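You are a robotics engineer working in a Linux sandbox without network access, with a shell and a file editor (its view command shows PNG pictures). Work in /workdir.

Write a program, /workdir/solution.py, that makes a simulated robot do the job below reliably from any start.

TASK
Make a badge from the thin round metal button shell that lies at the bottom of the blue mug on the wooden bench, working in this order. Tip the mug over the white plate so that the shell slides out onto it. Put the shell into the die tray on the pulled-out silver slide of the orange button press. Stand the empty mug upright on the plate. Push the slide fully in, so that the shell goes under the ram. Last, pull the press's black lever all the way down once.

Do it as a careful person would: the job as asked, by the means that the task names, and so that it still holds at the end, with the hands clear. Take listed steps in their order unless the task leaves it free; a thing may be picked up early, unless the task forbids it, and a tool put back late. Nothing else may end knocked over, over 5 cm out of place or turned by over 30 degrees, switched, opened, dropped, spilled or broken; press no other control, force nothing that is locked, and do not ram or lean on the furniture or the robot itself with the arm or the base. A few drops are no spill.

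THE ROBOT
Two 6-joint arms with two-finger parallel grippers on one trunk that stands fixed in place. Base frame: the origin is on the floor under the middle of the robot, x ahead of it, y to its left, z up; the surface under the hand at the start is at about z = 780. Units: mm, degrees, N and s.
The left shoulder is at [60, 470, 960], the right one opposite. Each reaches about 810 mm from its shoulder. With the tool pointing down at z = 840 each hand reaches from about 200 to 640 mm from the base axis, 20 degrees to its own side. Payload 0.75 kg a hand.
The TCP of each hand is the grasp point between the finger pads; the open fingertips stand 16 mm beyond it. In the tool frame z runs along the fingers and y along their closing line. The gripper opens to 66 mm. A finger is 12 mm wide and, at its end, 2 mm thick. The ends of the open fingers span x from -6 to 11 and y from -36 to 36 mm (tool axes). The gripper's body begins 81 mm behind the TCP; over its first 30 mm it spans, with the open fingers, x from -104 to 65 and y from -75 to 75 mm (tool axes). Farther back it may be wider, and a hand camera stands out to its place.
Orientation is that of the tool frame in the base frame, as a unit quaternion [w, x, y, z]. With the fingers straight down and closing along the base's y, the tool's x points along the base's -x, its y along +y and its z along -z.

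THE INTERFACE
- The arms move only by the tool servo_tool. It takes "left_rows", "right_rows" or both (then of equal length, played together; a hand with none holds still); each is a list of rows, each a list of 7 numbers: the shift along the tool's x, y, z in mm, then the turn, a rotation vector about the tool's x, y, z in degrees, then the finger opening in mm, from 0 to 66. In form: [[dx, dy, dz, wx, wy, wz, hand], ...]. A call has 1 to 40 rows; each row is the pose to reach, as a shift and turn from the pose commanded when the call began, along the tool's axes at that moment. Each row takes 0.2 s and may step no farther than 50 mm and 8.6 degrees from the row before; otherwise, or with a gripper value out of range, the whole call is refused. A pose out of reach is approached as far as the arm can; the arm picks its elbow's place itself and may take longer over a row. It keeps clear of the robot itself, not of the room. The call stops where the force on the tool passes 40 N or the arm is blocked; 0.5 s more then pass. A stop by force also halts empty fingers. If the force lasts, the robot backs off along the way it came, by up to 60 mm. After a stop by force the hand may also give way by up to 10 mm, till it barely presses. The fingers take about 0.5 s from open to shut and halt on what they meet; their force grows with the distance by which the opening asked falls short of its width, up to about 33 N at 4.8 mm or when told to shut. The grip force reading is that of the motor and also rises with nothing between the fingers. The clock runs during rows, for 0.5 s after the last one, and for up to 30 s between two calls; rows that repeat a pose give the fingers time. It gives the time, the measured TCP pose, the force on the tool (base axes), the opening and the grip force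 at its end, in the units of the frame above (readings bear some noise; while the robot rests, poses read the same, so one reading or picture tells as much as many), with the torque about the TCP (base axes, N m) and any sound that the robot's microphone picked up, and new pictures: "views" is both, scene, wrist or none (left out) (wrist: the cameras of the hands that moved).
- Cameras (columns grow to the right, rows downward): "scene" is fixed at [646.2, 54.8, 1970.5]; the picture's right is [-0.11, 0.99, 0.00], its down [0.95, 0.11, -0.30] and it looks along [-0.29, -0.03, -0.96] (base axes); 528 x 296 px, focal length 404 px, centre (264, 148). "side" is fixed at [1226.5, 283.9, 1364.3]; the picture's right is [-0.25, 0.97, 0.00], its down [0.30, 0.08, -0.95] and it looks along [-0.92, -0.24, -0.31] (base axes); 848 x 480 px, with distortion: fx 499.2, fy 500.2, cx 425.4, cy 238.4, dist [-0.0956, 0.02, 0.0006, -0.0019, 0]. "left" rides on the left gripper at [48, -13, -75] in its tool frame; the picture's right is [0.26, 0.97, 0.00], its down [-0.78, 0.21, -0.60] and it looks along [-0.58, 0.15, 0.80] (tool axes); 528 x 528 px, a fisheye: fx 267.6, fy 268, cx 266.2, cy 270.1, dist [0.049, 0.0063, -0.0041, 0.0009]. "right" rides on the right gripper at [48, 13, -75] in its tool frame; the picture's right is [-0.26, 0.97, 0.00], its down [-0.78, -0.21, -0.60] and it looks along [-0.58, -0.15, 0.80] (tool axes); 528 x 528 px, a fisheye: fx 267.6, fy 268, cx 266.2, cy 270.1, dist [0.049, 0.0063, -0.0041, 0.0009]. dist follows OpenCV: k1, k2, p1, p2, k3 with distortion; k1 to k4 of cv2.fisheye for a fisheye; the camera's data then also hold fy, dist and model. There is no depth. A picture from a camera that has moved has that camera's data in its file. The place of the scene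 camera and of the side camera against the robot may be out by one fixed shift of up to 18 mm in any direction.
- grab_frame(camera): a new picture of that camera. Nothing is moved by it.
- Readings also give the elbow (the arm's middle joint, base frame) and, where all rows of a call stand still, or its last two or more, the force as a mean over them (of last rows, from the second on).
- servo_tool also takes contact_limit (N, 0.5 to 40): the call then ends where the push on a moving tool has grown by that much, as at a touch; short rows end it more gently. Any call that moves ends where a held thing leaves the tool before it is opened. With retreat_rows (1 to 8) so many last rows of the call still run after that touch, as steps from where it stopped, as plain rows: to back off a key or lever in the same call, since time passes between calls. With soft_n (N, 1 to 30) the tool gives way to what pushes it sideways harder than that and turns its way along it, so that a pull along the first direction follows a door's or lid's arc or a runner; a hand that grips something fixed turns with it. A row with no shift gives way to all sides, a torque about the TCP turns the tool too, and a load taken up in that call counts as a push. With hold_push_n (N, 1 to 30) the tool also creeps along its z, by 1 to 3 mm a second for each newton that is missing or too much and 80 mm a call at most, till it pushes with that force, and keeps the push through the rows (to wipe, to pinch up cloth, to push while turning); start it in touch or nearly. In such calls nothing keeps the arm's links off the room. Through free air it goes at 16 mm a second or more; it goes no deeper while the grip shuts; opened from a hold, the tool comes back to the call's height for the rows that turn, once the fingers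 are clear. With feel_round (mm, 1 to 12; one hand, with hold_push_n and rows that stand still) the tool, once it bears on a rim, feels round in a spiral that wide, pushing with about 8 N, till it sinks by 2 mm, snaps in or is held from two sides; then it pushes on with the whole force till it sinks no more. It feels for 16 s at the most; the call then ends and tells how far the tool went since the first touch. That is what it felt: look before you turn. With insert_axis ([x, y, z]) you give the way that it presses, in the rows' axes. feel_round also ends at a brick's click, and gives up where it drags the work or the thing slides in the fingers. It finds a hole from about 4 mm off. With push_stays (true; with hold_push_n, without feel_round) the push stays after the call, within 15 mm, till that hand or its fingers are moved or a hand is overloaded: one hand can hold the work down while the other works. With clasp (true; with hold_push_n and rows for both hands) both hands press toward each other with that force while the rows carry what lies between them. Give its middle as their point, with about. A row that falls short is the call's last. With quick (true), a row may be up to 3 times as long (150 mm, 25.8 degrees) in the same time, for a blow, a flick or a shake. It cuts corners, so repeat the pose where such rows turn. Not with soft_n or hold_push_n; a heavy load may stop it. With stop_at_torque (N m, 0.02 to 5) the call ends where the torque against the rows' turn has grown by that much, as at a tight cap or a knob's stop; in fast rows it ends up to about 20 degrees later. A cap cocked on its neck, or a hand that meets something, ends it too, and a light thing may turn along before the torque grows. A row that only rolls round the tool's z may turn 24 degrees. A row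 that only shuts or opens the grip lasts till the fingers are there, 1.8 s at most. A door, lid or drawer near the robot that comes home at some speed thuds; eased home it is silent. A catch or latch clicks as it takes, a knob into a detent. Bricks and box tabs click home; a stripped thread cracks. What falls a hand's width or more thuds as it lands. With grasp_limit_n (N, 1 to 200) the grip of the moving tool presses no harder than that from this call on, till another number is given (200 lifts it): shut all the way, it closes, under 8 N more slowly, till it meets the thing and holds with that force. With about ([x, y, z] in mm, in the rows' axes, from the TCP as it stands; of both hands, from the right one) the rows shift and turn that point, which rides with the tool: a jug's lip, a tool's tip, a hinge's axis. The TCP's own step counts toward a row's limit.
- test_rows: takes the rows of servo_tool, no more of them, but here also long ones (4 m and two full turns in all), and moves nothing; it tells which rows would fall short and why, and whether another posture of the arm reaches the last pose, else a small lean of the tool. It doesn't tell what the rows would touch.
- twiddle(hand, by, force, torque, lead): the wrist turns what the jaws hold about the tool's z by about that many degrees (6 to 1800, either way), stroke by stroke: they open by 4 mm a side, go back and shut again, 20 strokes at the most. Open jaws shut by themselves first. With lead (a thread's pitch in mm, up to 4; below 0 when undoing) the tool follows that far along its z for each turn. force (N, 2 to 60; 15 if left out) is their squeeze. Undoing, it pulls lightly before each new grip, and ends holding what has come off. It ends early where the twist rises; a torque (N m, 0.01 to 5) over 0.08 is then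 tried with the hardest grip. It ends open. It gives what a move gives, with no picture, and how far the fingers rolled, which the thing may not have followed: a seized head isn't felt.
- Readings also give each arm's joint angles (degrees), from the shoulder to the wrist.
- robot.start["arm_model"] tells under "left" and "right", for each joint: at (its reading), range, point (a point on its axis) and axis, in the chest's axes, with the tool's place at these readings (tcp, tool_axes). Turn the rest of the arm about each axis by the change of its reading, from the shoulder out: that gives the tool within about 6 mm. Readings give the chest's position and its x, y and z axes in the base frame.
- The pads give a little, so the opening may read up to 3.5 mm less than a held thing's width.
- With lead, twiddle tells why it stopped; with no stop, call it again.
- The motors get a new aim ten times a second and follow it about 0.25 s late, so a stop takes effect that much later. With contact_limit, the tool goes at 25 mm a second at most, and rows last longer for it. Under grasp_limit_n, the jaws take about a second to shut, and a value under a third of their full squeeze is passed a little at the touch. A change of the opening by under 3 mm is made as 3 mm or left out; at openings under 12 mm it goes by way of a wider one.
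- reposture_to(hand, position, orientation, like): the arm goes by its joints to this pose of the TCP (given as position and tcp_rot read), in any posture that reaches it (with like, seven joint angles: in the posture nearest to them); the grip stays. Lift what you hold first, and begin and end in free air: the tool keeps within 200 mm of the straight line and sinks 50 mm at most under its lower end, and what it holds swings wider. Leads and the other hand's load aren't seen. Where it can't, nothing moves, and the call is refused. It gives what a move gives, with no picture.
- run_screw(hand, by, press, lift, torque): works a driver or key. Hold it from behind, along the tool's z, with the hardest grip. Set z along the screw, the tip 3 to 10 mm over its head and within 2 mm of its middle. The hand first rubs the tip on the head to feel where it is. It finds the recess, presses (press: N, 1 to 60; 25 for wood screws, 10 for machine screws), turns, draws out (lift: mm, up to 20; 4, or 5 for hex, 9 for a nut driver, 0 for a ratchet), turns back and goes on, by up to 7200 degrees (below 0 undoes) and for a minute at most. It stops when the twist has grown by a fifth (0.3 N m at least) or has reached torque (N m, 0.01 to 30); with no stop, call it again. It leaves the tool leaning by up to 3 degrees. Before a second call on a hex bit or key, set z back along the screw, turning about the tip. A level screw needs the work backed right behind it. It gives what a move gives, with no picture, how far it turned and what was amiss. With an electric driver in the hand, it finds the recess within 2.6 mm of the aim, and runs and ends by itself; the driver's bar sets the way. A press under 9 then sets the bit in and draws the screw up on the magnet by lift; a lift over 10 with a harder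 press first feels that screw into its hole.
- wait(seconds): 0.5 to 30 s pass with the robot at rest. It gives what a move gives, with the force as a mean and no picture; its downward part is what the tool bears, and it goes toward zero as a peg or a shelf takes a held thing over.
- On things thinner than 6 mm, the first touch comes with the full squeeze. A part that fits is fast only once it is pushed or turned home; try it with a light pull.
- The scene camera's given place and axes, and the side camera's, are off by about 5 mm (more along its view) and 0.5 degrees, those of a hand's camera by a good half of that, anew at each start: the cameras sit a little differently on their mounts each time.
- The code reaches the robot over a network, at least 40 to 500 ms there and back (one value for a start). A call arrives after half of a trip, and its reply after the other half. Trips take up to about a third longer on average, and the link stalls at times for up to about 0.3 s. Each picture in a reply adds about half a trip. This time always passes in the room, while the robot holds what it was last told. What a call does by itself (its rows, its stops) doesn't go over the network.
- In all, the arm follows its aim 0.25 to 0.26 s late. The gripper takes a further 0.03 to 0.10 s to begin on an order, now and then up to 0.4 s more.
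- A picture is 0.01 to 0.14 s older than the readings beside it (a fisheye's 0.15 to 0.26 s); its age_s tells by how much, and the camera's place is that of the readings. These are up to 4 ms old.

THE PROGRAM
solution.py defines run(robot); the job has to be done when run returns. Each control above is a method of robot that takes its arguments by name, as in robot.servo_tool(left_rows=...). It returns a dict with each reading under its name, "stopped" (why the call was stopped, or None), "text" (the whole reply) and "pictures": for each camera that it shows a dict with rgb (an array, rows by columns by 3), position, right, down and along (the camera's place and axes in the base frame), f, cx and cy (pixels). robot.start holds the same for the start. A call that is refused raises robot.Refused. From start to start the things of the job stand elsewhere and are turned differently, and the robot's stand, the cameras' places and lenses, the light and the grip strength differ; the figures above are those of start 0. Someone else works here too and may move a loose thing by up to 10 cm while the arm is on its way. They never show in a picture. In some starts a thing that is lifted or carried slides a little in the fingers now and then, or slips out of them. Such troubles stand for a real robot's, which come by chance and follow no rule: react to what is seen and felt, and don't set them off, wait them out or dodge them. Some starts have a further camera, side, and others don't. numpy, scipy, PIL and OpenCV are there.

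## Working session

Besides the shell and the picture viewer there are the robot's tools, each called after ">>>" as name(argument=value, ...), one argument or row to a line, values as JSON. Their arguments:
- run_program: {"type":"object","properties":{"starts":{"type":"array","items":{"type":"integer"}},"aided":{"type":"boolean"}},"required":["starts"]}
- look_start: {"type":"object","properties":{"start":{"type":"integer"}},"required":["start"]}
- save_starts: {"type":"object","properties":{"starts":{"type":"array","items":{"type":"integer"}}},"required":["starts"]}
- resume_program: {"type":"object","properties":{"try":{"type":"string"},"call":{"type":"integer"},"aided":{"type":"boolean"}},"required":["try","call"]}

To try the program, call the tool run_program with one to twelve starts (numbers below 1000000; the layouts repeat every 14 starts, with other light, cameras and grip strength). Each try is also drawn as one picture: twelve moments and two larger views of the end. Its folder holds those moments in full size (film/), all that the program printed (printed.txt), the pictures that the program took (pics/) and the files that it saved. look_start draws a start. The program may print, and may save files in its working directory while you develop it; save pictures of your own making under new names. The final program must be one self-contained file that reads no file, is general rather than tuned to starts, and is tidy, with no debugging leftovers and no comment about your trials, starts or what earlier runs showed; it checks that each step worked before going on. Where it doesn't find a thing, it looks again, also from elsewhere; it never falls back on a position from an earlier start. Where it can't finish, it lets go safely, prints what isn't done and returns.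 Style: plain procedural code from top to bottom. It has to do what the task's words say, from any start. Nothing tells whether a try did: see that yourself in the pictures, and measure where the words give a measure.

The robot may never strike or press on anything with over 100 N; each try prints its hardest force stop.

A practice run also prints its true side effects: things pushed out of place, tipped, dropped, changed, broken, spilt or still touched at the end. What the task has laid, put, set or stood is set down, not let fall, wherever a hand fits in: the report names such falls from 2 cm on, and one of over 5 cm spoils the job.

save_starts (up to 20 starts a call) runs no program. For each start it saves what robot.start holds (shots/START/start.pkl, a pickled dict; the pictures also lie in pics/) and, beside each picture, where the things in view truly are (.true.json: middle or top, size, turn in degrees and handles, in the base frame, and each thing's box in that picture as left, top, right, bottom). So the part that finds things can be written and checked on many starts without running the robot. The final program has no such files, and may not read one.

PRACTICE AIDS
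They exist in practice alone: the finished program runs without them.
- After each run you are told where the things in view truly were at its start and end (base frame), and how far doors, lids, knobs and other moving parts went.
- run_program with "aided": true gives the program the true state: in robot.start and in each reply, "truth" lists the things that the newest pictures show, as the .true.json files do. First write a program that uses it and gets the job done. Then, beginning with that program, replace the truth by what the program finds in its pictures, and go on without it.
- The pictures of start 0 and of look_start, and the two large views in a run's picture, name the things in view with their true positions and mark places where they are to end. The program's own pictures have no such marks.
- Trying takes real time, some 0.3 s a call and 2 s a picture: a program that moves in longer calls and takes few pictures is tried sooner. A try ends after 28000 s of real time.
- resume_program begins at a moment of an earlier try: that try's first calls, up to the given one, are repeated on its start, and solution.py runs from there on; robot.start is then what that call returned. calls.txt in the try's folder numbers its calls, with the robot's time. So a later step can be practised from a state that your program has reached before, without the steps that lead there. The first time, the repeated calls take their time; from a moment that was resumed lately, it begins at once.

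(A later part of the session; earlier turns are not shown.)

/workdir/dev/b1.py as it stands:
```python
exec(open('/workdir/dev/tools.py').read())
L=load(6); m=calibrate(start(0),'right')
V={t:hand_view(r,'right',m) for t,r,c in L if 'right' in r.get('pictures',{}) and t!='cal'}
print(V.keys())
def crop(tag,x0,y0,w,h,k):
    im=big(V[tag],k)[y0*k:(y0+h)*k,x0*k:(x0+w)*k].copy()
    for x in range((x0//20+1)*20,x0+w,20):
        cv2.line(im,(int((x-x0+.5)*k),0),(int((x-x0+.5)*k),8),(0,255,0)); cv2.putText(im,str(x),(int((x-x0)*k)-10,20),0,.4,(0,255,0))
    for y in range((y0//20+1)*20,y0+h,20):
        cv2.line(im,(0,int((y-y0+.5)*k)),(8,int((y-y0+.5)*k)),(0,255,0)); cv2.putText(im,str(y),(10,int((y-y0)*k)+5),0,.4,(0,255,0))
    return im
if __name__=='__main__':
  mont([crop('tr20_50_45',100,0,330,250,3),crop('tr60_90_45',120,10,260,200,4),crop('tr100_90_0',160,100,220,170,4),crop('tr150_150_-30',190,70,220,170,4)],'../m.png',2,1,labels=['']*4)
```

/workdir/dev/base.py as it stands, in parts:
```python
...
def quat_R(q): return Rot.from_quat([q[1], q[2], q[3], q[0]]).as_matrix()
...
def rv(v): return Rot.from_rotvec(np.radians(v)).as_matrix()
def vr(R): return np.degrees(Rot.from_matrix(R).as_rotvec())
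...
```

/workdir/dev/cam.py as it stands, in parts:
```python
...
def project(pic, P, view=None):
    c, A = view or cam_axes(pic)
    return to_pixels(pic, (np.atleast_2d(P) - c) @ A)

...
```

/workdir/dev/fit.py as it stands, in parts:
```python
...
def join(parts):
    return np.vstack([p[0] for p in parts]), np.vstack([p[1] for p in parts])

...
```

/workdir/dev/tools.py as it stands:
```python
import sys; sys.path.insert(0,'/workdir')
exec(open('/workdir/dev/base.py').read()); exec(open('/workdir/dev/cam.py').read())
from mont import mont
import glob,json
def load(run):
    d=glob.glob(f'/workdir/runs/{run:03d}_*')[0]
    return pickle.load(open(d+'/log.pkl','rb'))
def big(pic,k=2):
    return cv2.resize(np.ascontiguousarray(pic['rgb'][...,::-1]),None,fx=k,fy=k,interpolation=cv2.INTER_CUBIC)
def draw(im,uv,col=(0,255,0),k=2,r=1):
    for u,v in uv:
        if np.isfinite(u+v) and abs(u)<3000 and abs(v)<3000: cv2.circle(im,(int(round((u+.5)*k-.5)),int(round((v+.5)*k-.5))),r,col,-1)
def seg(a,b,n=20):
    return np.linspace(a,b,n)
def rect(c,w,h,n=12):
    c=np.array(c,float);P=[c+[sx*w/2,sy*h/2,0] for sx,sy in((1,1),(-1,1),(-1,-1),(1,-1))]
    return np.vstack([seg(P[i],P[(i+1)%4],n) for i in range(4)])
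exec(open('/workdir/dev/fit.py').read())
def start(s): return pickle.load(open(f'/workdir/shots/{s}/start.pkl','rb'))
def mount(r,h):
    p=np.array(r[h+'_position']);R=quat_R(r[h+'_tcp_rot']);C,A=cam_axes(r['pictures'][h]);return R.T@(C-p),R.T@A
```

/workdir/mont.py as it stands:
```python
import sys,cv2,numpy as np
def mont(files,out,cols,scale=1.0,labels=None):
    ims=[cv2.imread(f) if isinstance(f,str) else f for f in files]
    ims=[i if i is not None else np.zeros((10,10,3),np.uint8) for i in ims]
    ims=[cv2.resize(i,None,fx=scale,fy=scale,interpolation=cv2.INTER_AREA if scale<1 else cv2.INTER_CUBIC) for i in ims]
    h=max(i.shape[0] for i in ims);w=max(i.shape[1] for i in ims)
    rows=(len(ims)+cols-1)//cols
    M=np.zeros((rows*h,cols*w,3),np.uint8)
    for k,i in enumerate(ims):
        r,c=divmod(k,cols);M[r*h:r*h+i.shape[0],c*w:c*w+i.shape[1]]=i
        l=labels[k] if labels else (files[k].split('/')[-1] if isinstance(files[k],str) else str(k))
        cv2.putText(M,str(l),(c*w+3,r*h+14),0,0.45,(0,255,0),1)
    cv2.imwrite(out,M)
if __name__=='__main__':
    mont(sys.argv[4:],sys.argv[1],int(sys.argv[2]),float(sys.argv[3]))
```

View /workdir/m.png

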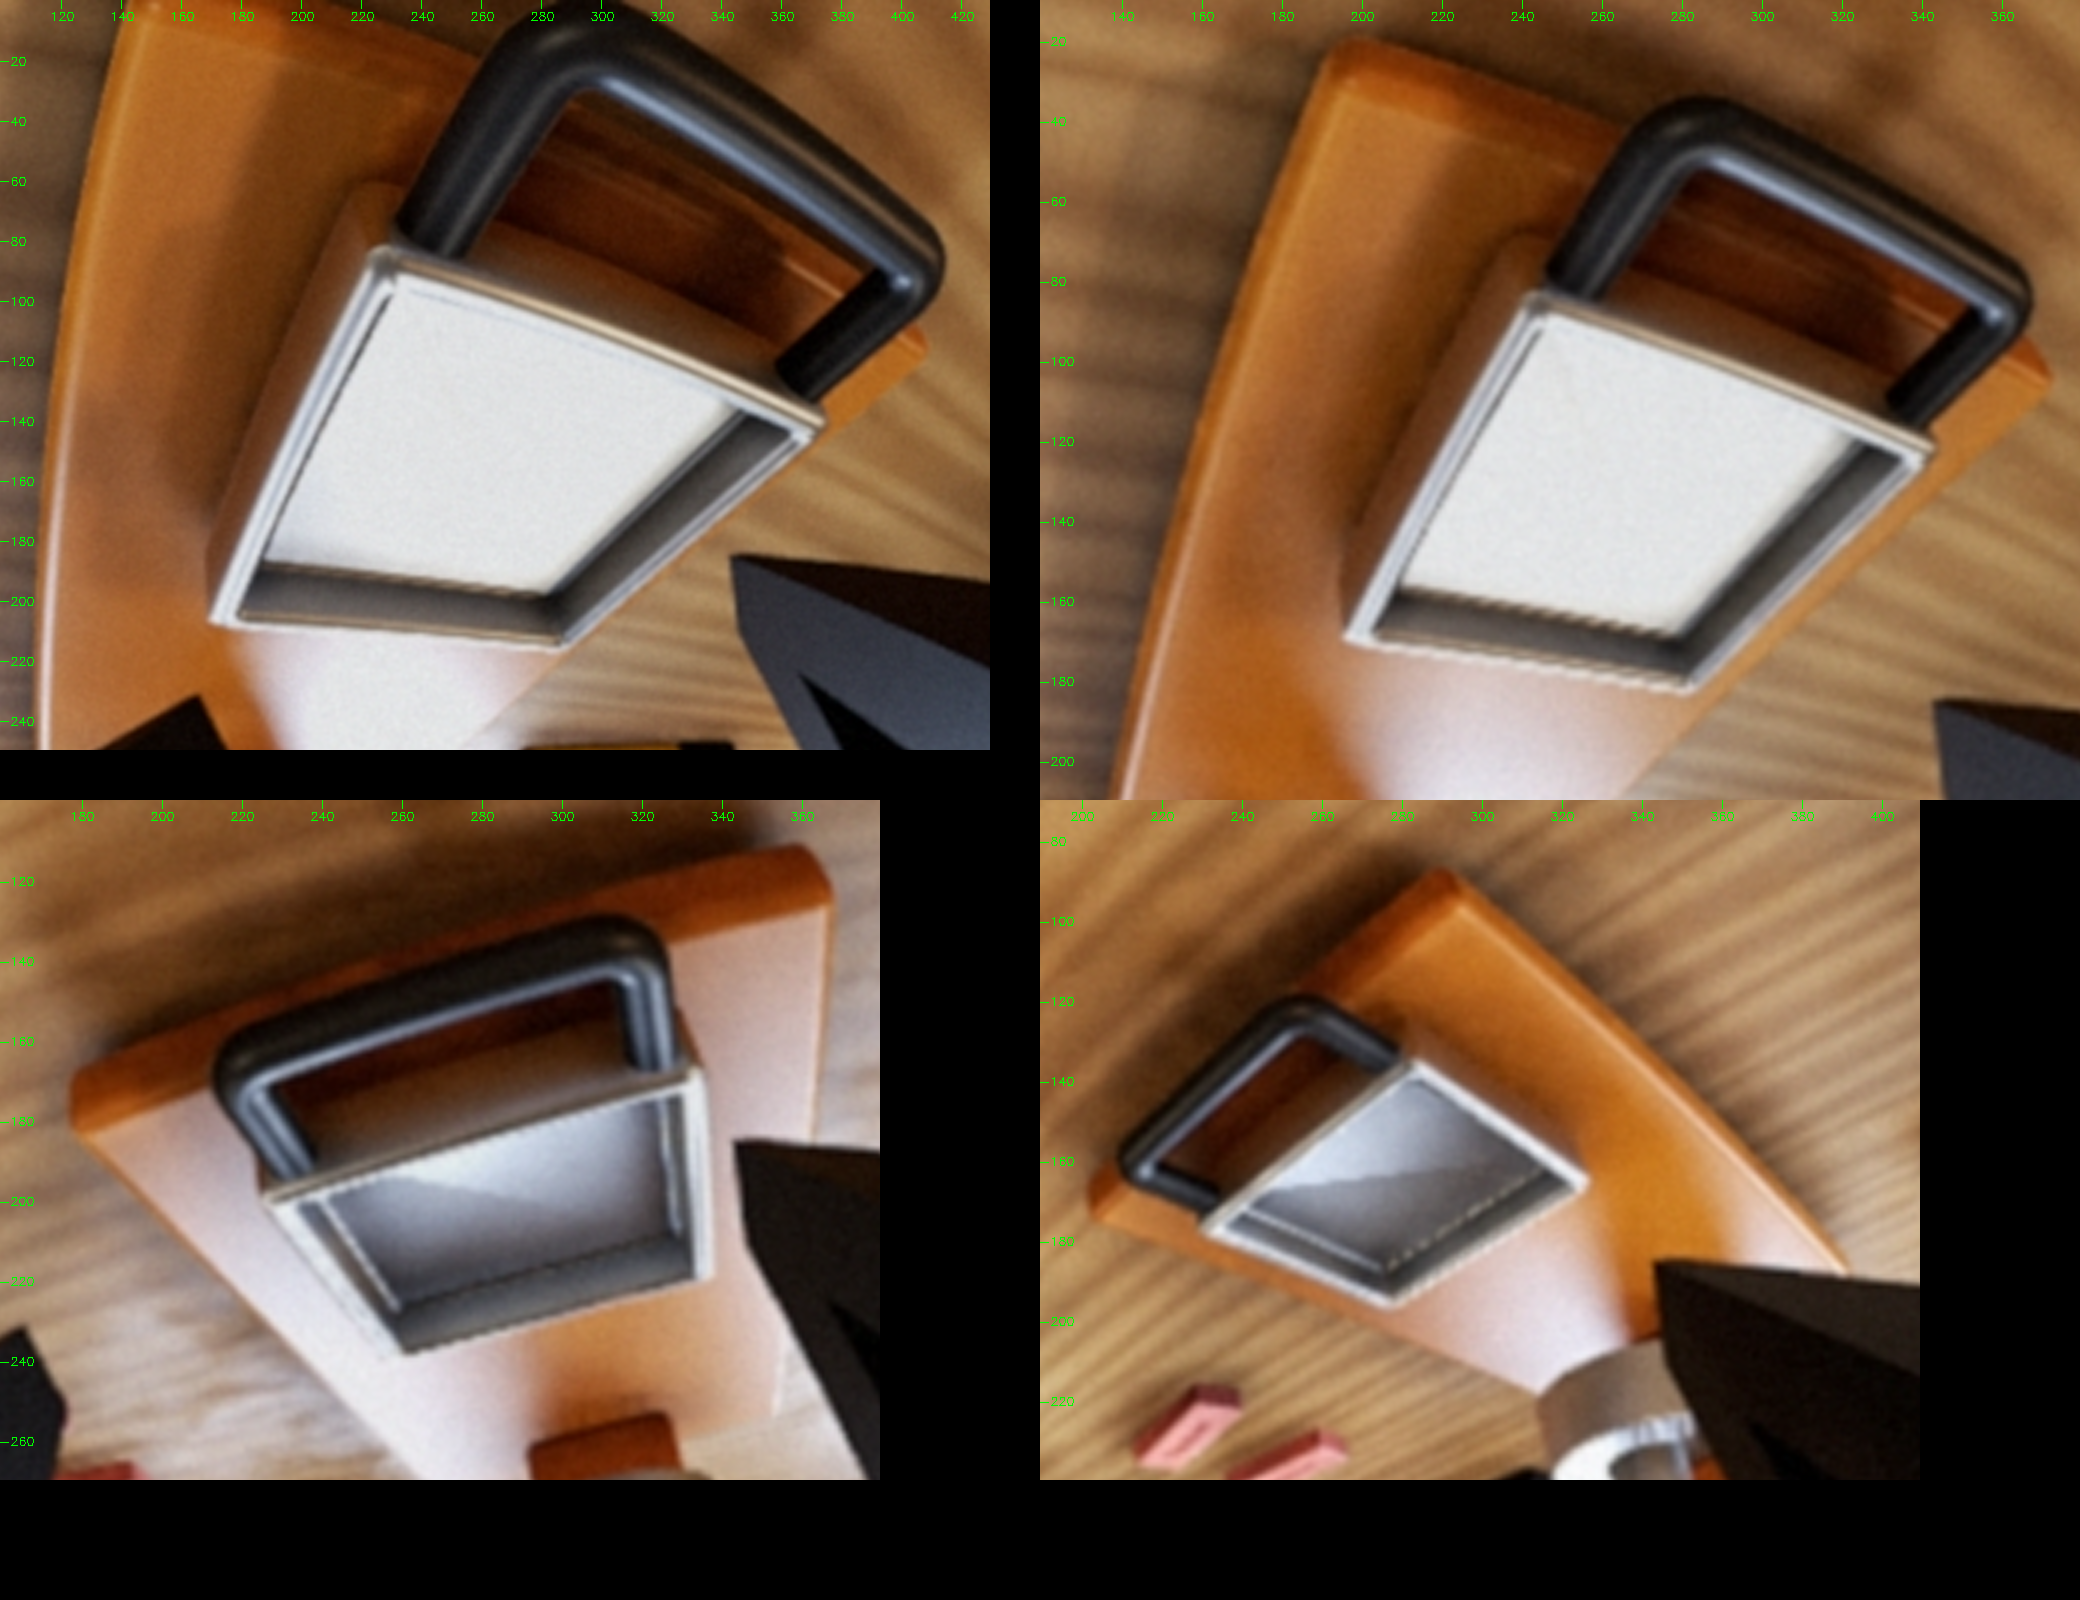

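```bash
cd /workdir/dev; cat > b2.py <<'E'
__name__='x'
exec(open('/workdir/dev/b1.py').read())
mont([crop('tr20_50_45',100,240,240,260,3),crop('tr100_90_0',230,240,200,280,3),crop('tr150_150_-30',260,200,200,280,3),crop('tr150_200_0',180,60,240,400,2),crop('tr100_150_60',110,40,260,480,2),crop('tr130_290_0',150,0,230,320,3)],'../m.png',3,1,labels=['']*6)
E
python b2.py
```

```text
dict_keys(['sh200', 'sh120', 'sh70', 'sh40', 'sh60', 'tr100_150_60', 'tr60_90_45', 'tr20_50_45', 'tr100_90_0', 'tr130_60_0', 'tr150_200_0', 'tr130_290_0', 'tr150_150_-30'])
```

View /workdir/m.png

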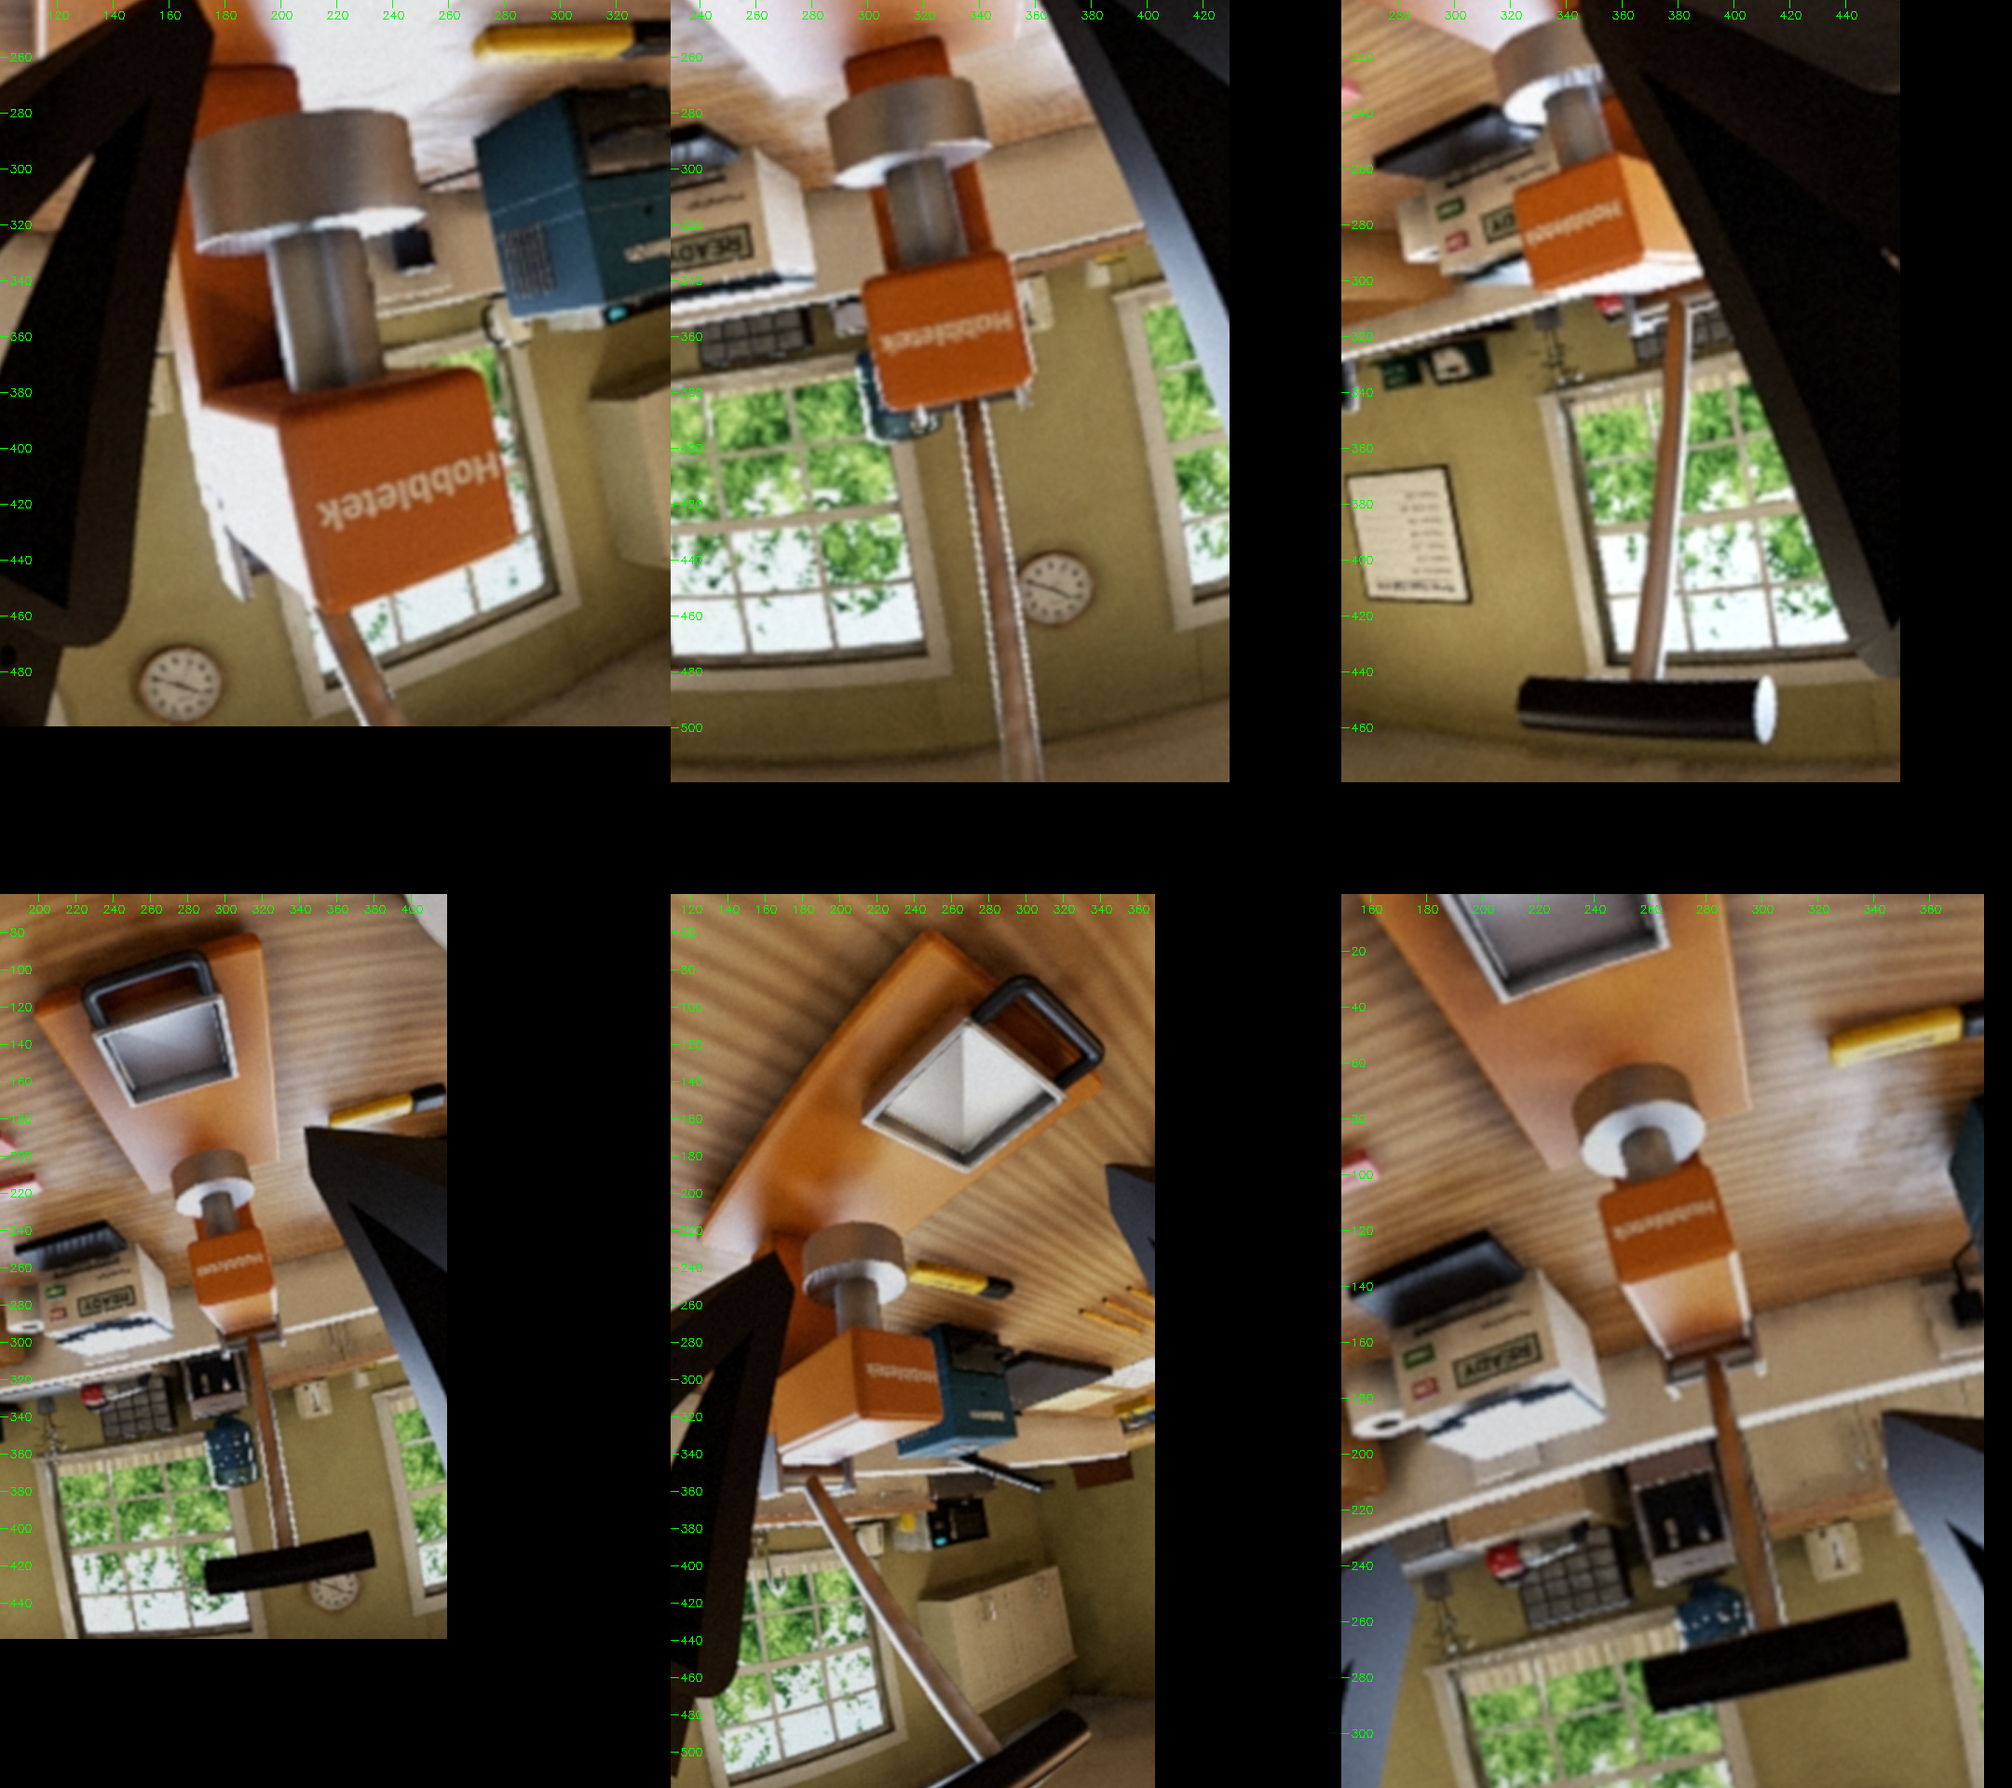

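```bash
cd /workdir/dev; cat > b3.py <<'E'
__name__='x'
exec(open('/workdir/dev/b1.py').read())
O={'tr20_50_45':dict(A=(223,81),B=(376.5,138),C=(288,216.5),D=(169,208),h1=(200.4,380.9),h2=(272.6,371),h3=(285.6,433),h4=(217,459.8),F=(282.7,198.3)),
'tr60_90_45':dict(A=(241.8,82),B=(345,121.3),C=(283.8,183),D=(195.5,170),F=(279.5,169.3),t1=(193.8,32.5)),
'tr100_90_0':dict(A=(225.5,198.8),B=(335.8,165.8),C=(338.3,219.5),D=(257,240),t1=(178,183.8),t2=(368.3,125),b1=(177.5,171.3),b2=(362.5,110.8),h1=(298.2,341.1),h2=(351.8,328.8),h3=(360.6,376.7),h4=(306,388)),
'tr150_150_-30':dict(A=(229.5,178),B=(283.8,134.3),C=(327.5,165.8),D=(278.3,196.8),t2=(295.5,95.8),b2=(291.3,87),l2=(411.6,453.6),l1=(324.9,450.8),h1=(321.7,266.9),h2=(357.7,254.6),h3=(369.3,292.3),h4=(330.2,305)),
'tr150_200_0':dict(A=(230.2,134.8),B=(298.9,113.6),C=(308.4,157.5),D=(251.3,174.4),l1=(291,426.4),l2=(379.7,411),t3=(329.5,201.9),t4=(261.9,220.4),t1=(199.5,125.3),t2=(320,87.2),h1=(280.4,246.8),h2=(319,238.9),h3=(326.4,270.6),h4=(286.7,280)),
'tr100_150_60':dict(A=(270.5,105.8),B=(322.2,147.5),C=(269.4,189.8),D=(212.3,162.3),t4=(125.2,226.8),h1=(207,273.3),h2=(249.3,274.3),h3=(256.2,319.2),h4=(213.4,322.4)),
'tr130_290_0':dict(C=(267.8,18.8),D=(207.9,39.3),t3=(297,77),t4=(225.5,99.2),h1=(241.3,108),h2=(281.1,95.6),h3=(291,127.3),h4=(250.5,139),l1=(259.3,284.1),l2=(350.9,262.9))}
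names='w top hx hy h0 h1 bx0 bx1 by bz ly'.split(); x0=[35.5,10,72,24,93,138,-50,200,65,-12,50]
def pts(s):
    w,top,hx,hy,h0,h1,bx0,bx1,by,bz,ly=s
    return dict(A=(-w,-w,top),B=(-w,w,top),C=(w,w,top),D=(w,-w,top),F=(32,32,0),h1=(hx,-hy,h0),h2=(hx,hy,h0),h3=(hx,hy,h1),h4=(hx,-hy,h1),
     t1=(bx0,-by,bz),t2=(bx0,by,bz),t3=(bx1,by,bz),t4=(bx1,-by,bz),b1=(bx0,-by,-27),b2=(bx0,by,-27),l1=(48,-ly,298),l2=(48,ly,298))
T0=np.array([550,-250,807.])
def world(t,y,P):
    pv=V[t]['tcp'][0]; return pv+(np.array(P,float)+T0+y[:3]-pv)@rv(y[3:]).T
def res(x):
    P=pts(x[:11]);r=[]
    for i,t in enumerate(O):
        y=x[11+6*i:17+6*i]
        r+=list((project(V[t],world(t,y,[P[k] for k in O[t]]))-np.array(list(O[t].values()))+.5).ravel())
        r+=list(y/50)
    return r
s=least_squares(res,np.r_[x0,np.zeros(42)],loss='soft_l1')
print(dict(zip(names,s.x[:11].round(1))),np.std(s.fun))
for i,t in enumerate(O): print(t,s.x[11+6*i:17+6*i].round(1))
pickle.dump({t:s.x[11+6*i:17+6*i] for i,t in enumerate(O)},open('b3.pkl','wb'))
E
python b3.py
```

```text
dict_keys(['sh200', 'sh120', 'sh70', 'sh40', 'sh60', 'tr100_150_60', 'tr60_90_45', 'tr20_50_45', 'tr100_90_0', 'tr130_60_0', 'tr150_200_0', 'tr130_290_0', 'tr150_150_-30'])
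{'w': np.float64(36.7), 'top': np.float64(6.5), 'hx': np.float64(75.4), 'hy': np.float64(24.2), 'h0': np.float64(95.8), 'h1': np.float64(139.4), 'bx0': np.float64(-45.9), 'bx1': np.float64(200.9), 'by': np.float64(64.5), 'bz': np.float64(-12.8), 'ly': np.float64(46.0)} 0.9160142433743098
tr20_50_45 [-3.9  6.1 -0.5 -3.2 -1.2  3.5]
tr60_90_45 [-2.6  6.3 -2.  -2.8 -0.7  3.1]
tr100_90_0 [ 0.6  6.6  5.3 -2.5 -1.   3.1]
tr150_150_-30 [ 3.5  1.5  3.5 -1.9 -2.4  3. ]
tr150_200_0 [ 3.2  3.4  1.8 -2.3 -2.   2.8]
tr100_150_60 [ 0.   5.5 -0.2 -4.3  0.1  3.2]
tr130_290_0 [ 0.5  5.3  3.1 -2.4 -2.3  2.2]
```

```bash
cd /workdir/dev
cat > b4.py <<'E'
exec(open('/workdir/dev/tools.py').read())
s=start(0); print(s['arm_model']['right']); print([k for k in s])
def chain(m,q):
    R=np.eye(3);t=np.zeros(3);J=[]
    for j,a in zip(m['joints'],q):
        ax=R@np.array(j['axis']);pt=R@np.array(j['point'])+t
        J.append((ax,pt));E=rv(ax*(a-j['at']));R=E@R;t=E@(t-pt)+pt
    p=R@np.array(m['tcp'])+t
    return p,R,np.array([np.r_[np.cross(ax,p-pt)*np.pi/180,ax] for ax,pt in J]).T
np.set_printoptions(linewidth=200,suppress=True)
for run,h in((6,'right'),(5,'left')):
    prev=None
    for t,r,c in load(run):
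        if h+'_joint angles' not in r: continue
        q=np.array(r[h+'_joint angles']); 
        if prev is not None and np.abs(q-prev[0]).max()<.25 and np.allclose(prev[1],c[h]['p']): continue
        p,R,J=chain(s['arm_model'][h],q)
        e=np.r_[c[h]['p']-r[h+'_position'],vr(c[h]['R']@quat_R(r[h+'_tcp_rot']).T)]
        k=[0,1,3,4,5,6]
        print(f'{t:14s}',(p+[0,0,960]-r[h+'_position']).round(1),'dq',(q-(prev[0] if prev else q))[k].round(1),'lead',np.linalg.solve(J[:,k],e).round(2))
        prev=(q,c[h]['p'].copy())
E
python b4.py
```

```text
{'at': [0.05, -19.31, 0.0, 90.76, -0.13, 108.89, -0.23], 'range': [[-175.0, 175.0], [-104.0, 70.0], [0.0, 0.0], [2.0, 178.0], [-175.0, 175.0], [-105.0, 126.0], [-175.0, 175.0]], 'point': [[60.0, -470.0, -48.0], [60.0, -470.0, 0.0], [60.0, -470.0, 0.0], [17.0, -470.0, 302.8], [206.6, -469.9, 366.5], [301.4, -469.8, 398.3], [300.8, -470.0, 293.5]], 'axis': [[0.0, 0.0, 1.0], [-0.0009, 1.0, 0.0], [0.0, 0.0, 0.0], [-0.0009, 1.0, 0.0], [0.948, 0.0008, 0.3182], [-0.0001, 1.0, -0.0022], [-0.0059, -0.0022, -1.0]], 'slides': [False, False, False, False, False, False, False], 'tcp': [300.3, -470.2, 198.5], 'tool_axes': [[-1.0, -0.0033, 0.0051], [-0.0033, 1.0, -0.0021], [-0.0051, -0.0022, -1.0]]}
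['stopped', 'text', 't', 'left_position', 'left_tcp_rot', 'left_contact_force', 'left_moment', 'left_finger_gap', 'left_finger_force', 'left_joint angles', 'left_elbow', 'right_position', 'right_tcp_rot', 'right_contact_force', 'right_moment', 'right_finger_gap', 'right_finger_force', 'right_joint angles', 'right_elbow', 'chest position', 'chest axes', 'pictures', 'arm_model']Traceback (most recent call last):
  File "/workdir/dev/b4.py", line 17, in <module>
    p,R,J=chain(s['arm_model'][h],q)
          ~~~~~^^^^^^^^^^^^^^^^^^^^^
  File "/workdir/dev/b4.py", line 5, in chain
    for j,a in zip(m['joints'],q):
                   ~^^^^^^^^^^
KeyError: 'joints'
```

```bash
cd /workdir/dev; cat > b4.py <<'E'
exec(open('/workdir/dev/tools.py').read())
s=start(0)
def chain(m,q):
    R=np.eye(3);t=np.zeros(3);J=[]
    for a0,pt,ax,a in zip(m['at'],m['point'],m['axis'],q):
        ax=R@ax;pt=R@pt+t
        J.append((ax,pt));E=rv(ax*(a-a0));R=E@R;t=E@(t-pt)+pt
    p=R@np.array(m['tcp'])+t
    return p,R,np.array([np.r_[np.cross(ax,p-pt)*np.pi/180,ax] for ax,pt in J]).T
np.set_printoptions(linewidth=200,suppress=True)
for run,h in((6,'right'),(5,'left')):
    prev=None
    for t,r,c in load(run):
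        if h+'_joint angles' not in r: continue
        q=np.array(r[h+'_joint angles']); 
        if prev is not None and np.abs(q-prev[0]).max()<.25 and np.allclose(prev[1],c[h]['p']): continue
        p,R,J=chain(s['arm_model'][h],q)
        e=np.r_[c[h]['p']-r[h+'_position'],vr(c[h]['R']@quat_R(r[h+'_tcp_rot']).T)]
        k=[0,1,3,4,5,6]
        print(f'{t[:10]:10s}',np.linalg.norm(p+[0,0,960]-r[h+'_position']).round(1),'dq',' '.join(f'{v:6.1f}' for v in (q-(prev[0] if prev else q))[k]),' lead',' '.join(f'{v:5.2f}' for v in np.linalg.solve(J[:,k],e)), 'q6',q[5])
        prev=(q,c[h]['p'].copy())
E
python b4.py
```

```text
cal        0.4 dq    0.0    0.0    0.0    0.0    0.0    0.0  lead  0.00 -0.00 -0.00  0.00  0.00 -0.00 q6 109.1
           0.4 dq   37.3   21.7   10.2    2.2  -51.7   -8.2  lead  0.00  0.43 -0.50  0.92 -0.41 -0.51 q6 57.4
           0.3 dq   16.6   31.9  -46.2   -3.3   23.7   10.3  lead  0.02  0.32 -1.17  0.93  0.84 -0.01 q6 81.1
           0.3 dq    0.0   -4.3   29.2   -0.8  -37.2    1.2  lead  0.20 -2.75  0.84  0.66 -0.98 -0.21 q6 43.9
           0.7 dq    0.0    4.2    4.0   -2.6  -23.8    2.4  lead  0.15  0.02  0.38  0.70 -0.46 -0.19 q6 20.1
           0.8 dq    0.0    4.8   -1.5   -0.5   -2.5    0.5  lead  0.11  0.02 -0.33  0.98 -0.48 -0.49 q6 17.6
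           0.9 dq   -5.6    3.1  -13.7   27.2   24.2  -51.5  lead -0.04 -0.21  0.03  1.20 -0.06 -0.59 q6 41.8
           0.4 dq   -5.4  -32.9   34.7  -20.7   -6.8   42.0  lead -0.09 -2.22  0.86  0.44 -0.16  0.03 q6 35.0
           0.1 dq  -35.9    1.5   -5.8   28.2   17.4  -64.7  lead -0.14  0.17 -0.28  0.51  0.43 -0.21 q6 52.4
           0.6 dq    7.1    3.5   10.3   14.8  -25.7    1.3  lead  0.07  0.25  0.78  0.92 -0.37 -0.51 q6 26.7
           0.3 dq    2.7    9.9   -5.8    3.6   -3.9   -2.1  lead  0.16  0.32 -0.13  1.35 -0.30 -0.92 q6 22.8
           0.3 dq   22.3  -11.7   12.0  -99.6    7.1  148.7  lead  0.40 -1.92  0.63 -0.07  0.11  0.86 q6 29.9
           0.6 dq    7.1    0.6   12.1  -43.1    4.0   49.8  lead  0.50  0.12  0.72 -0.22  0.11  0.72 q6 33.9
           0.5 dq    0.2  -18.1  -12.2   54.1   12.4  -60.8  lead -0.28 -1.64 -0.80  1.33  0.44 -0.92 q6 46.3
           0.4 dq    3.1   -5.2   -2.4  -21.1    2.1   12.4  lead  0.12 -1.59 -0.46  0.16  0.26  0.04 q6 48.4
           0.5 dq    5.7   30.2  -23.3   18.3   21.7   19.8  lead  0.12  0.13 -0.44  0.51  0.30  0.17 q6 70.1
pre        0.1 dq    0.0    0.0    0.0    0.0    0.0    0.0  lead  0.27  1.14  0.40 -1.76  0.48  1.63 q6 39.6
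settle     0.5 dq   -5.0    9.7   -3.6  -12.1   -0.1    8.0  lead -0.04  0.48 -0.19 -0.73  0.05  1.22 q6 39.5
settle     0.3 dq   -0.4    0.0   -0.4    0.0   -0.5    0.8  lead  0.09 -0.16 -0.21 -0.15  0.01  0.64 q6 39.0
settle     0.5 dq   -3.3    6.1   -7.1   -0.6   -0.4   -1.9  lead  0.18  0.50 -0.55  0.42 -0.11 -0.15 q6 38.6
settle     0.1 dq    0.0    0.6   -0.7    1.1   -0.1   -1.4  lead  0.22  0.50 -0.31 -0.03 -0.22  0.23 q6 38.5
settle     0.4 dq    0.1    0.1    0.0    0.0    0.0    0.0  lead  0.08  0.36 -0.05 -0.50 -0.44  0.56 q6 38.5
settle     0.3 dq   -3.3    7.0   -1.1  -16.0    5.0   15.7  lead  0.25  0.45 -0.45  0.30  0.24  0.15 q6 43.5
settle     0.5 dq    0.0    0.2   -0.4    0.5    0.5   -0.2  lead  0.34  0.40 -0.42  0.33  0.40  0.21 q6 44.0
shut       0.9 dq    0.2    0.0   -0.4    0.5    0.4    1.2  lead  0.21  0.31  0.03 -0.17  0.00 -1.03 q6 44.4
settle     0.8 dq    0.2   -2.2    0.0    2.7   -2.3   -4.1  lead -0.08 -1.31  0.25  0.38 -0.41 -1.10 q6 42.1
settle     0.6 dq   -0.1   -1.4    0.1    0.9   -0.5   -0.9  lead -0.21 -1.53  0.40 -0.06 -0.07 -0.30 q6 41.6
settle     0.4 dq   -0.3   -6.9    0.0    7.6   -4.3  -10.6  lead  0.08 -2.30 -0.08 -0.14 -0.16  1.01 q6 37.3
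settle     0.5 dq    0.0   -1.0    0.0    0.1   -0.2    1.2  lead  0.23 -2.02 -0.37 -0.70  0.12  1.46 q6 37.1
settle     0.2 dq   19.5    6.3  -24.8   36.3   -0.7  -37.7  lead  0.27 -0.12 -0.97  0.71 -0.11  0.19 q6 36.4
settle     0.5 dq    0.3    1.2   -0.5    2.2    0.0   -1.9  lead  0.20 -0.17 -0.70  0.32 -0.08  0.62 q6 36.4
roll(70, 2 0.8 dq   -0.1    4.9   -7.0  -14.8    5.6  -60.0  lead  0.17 -0.33 -0.83  0.09 -0.08 -0.59 q6 42.0
roll(105,  0.6 dq    6.2   10.3   -9.6   -1.9    7.4  -31.1  lead  0.41 -0.19 -0.81 -0.39  0.54 -0.41 q6 49.4
settle     0.7 dq    0.4    0.3   -0.1   -2.0    1.0    1.3  lead  0.31 -0.33 -0.20 -0.35  0.30  0.18 q6 50.4
roll(115,  0.6 dq    1.9    2.1   -1.1    2.4    1.1   -9.9  lead  0.30 -0.23 -0.73 -0.19  0.35 -0.69 q6 51.5
roll(122,  0.5 dq    1.2    2.3   -2.7    1.1    0.9   -8.1  lead  0.36 -0.38 -0.58 -0.11  0.36 -0.27 q6 52.4
roll(130,  0.8 dq    1.3    2.0   -1.7    0.5    1.2   -7.5  lead  0.39 -0.23 -0.96  0.24  0.37 -0.87 q6 53.6
roll(145,  0.5 dq    2.5    3.6   -3.8    1.8    2.2  -15.7  lead  0.36 -0.45 -0.69  0.04  0.16 -0.59 q6 55.8
settle     0.5 dq    0.0   -3.9   -0.2    3.4   -0.5   -7.0  lead  0.23 -3.39 -0.26  0.15 -0.04 -0.86 q6 55.3
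settle     0.5 dq    0.0   -2.4   -0.1    0.6   -0.2   -0.9  lead  0.17 -3.46 -0.49  0.02  0.14 -0.52 q6 55.1
```

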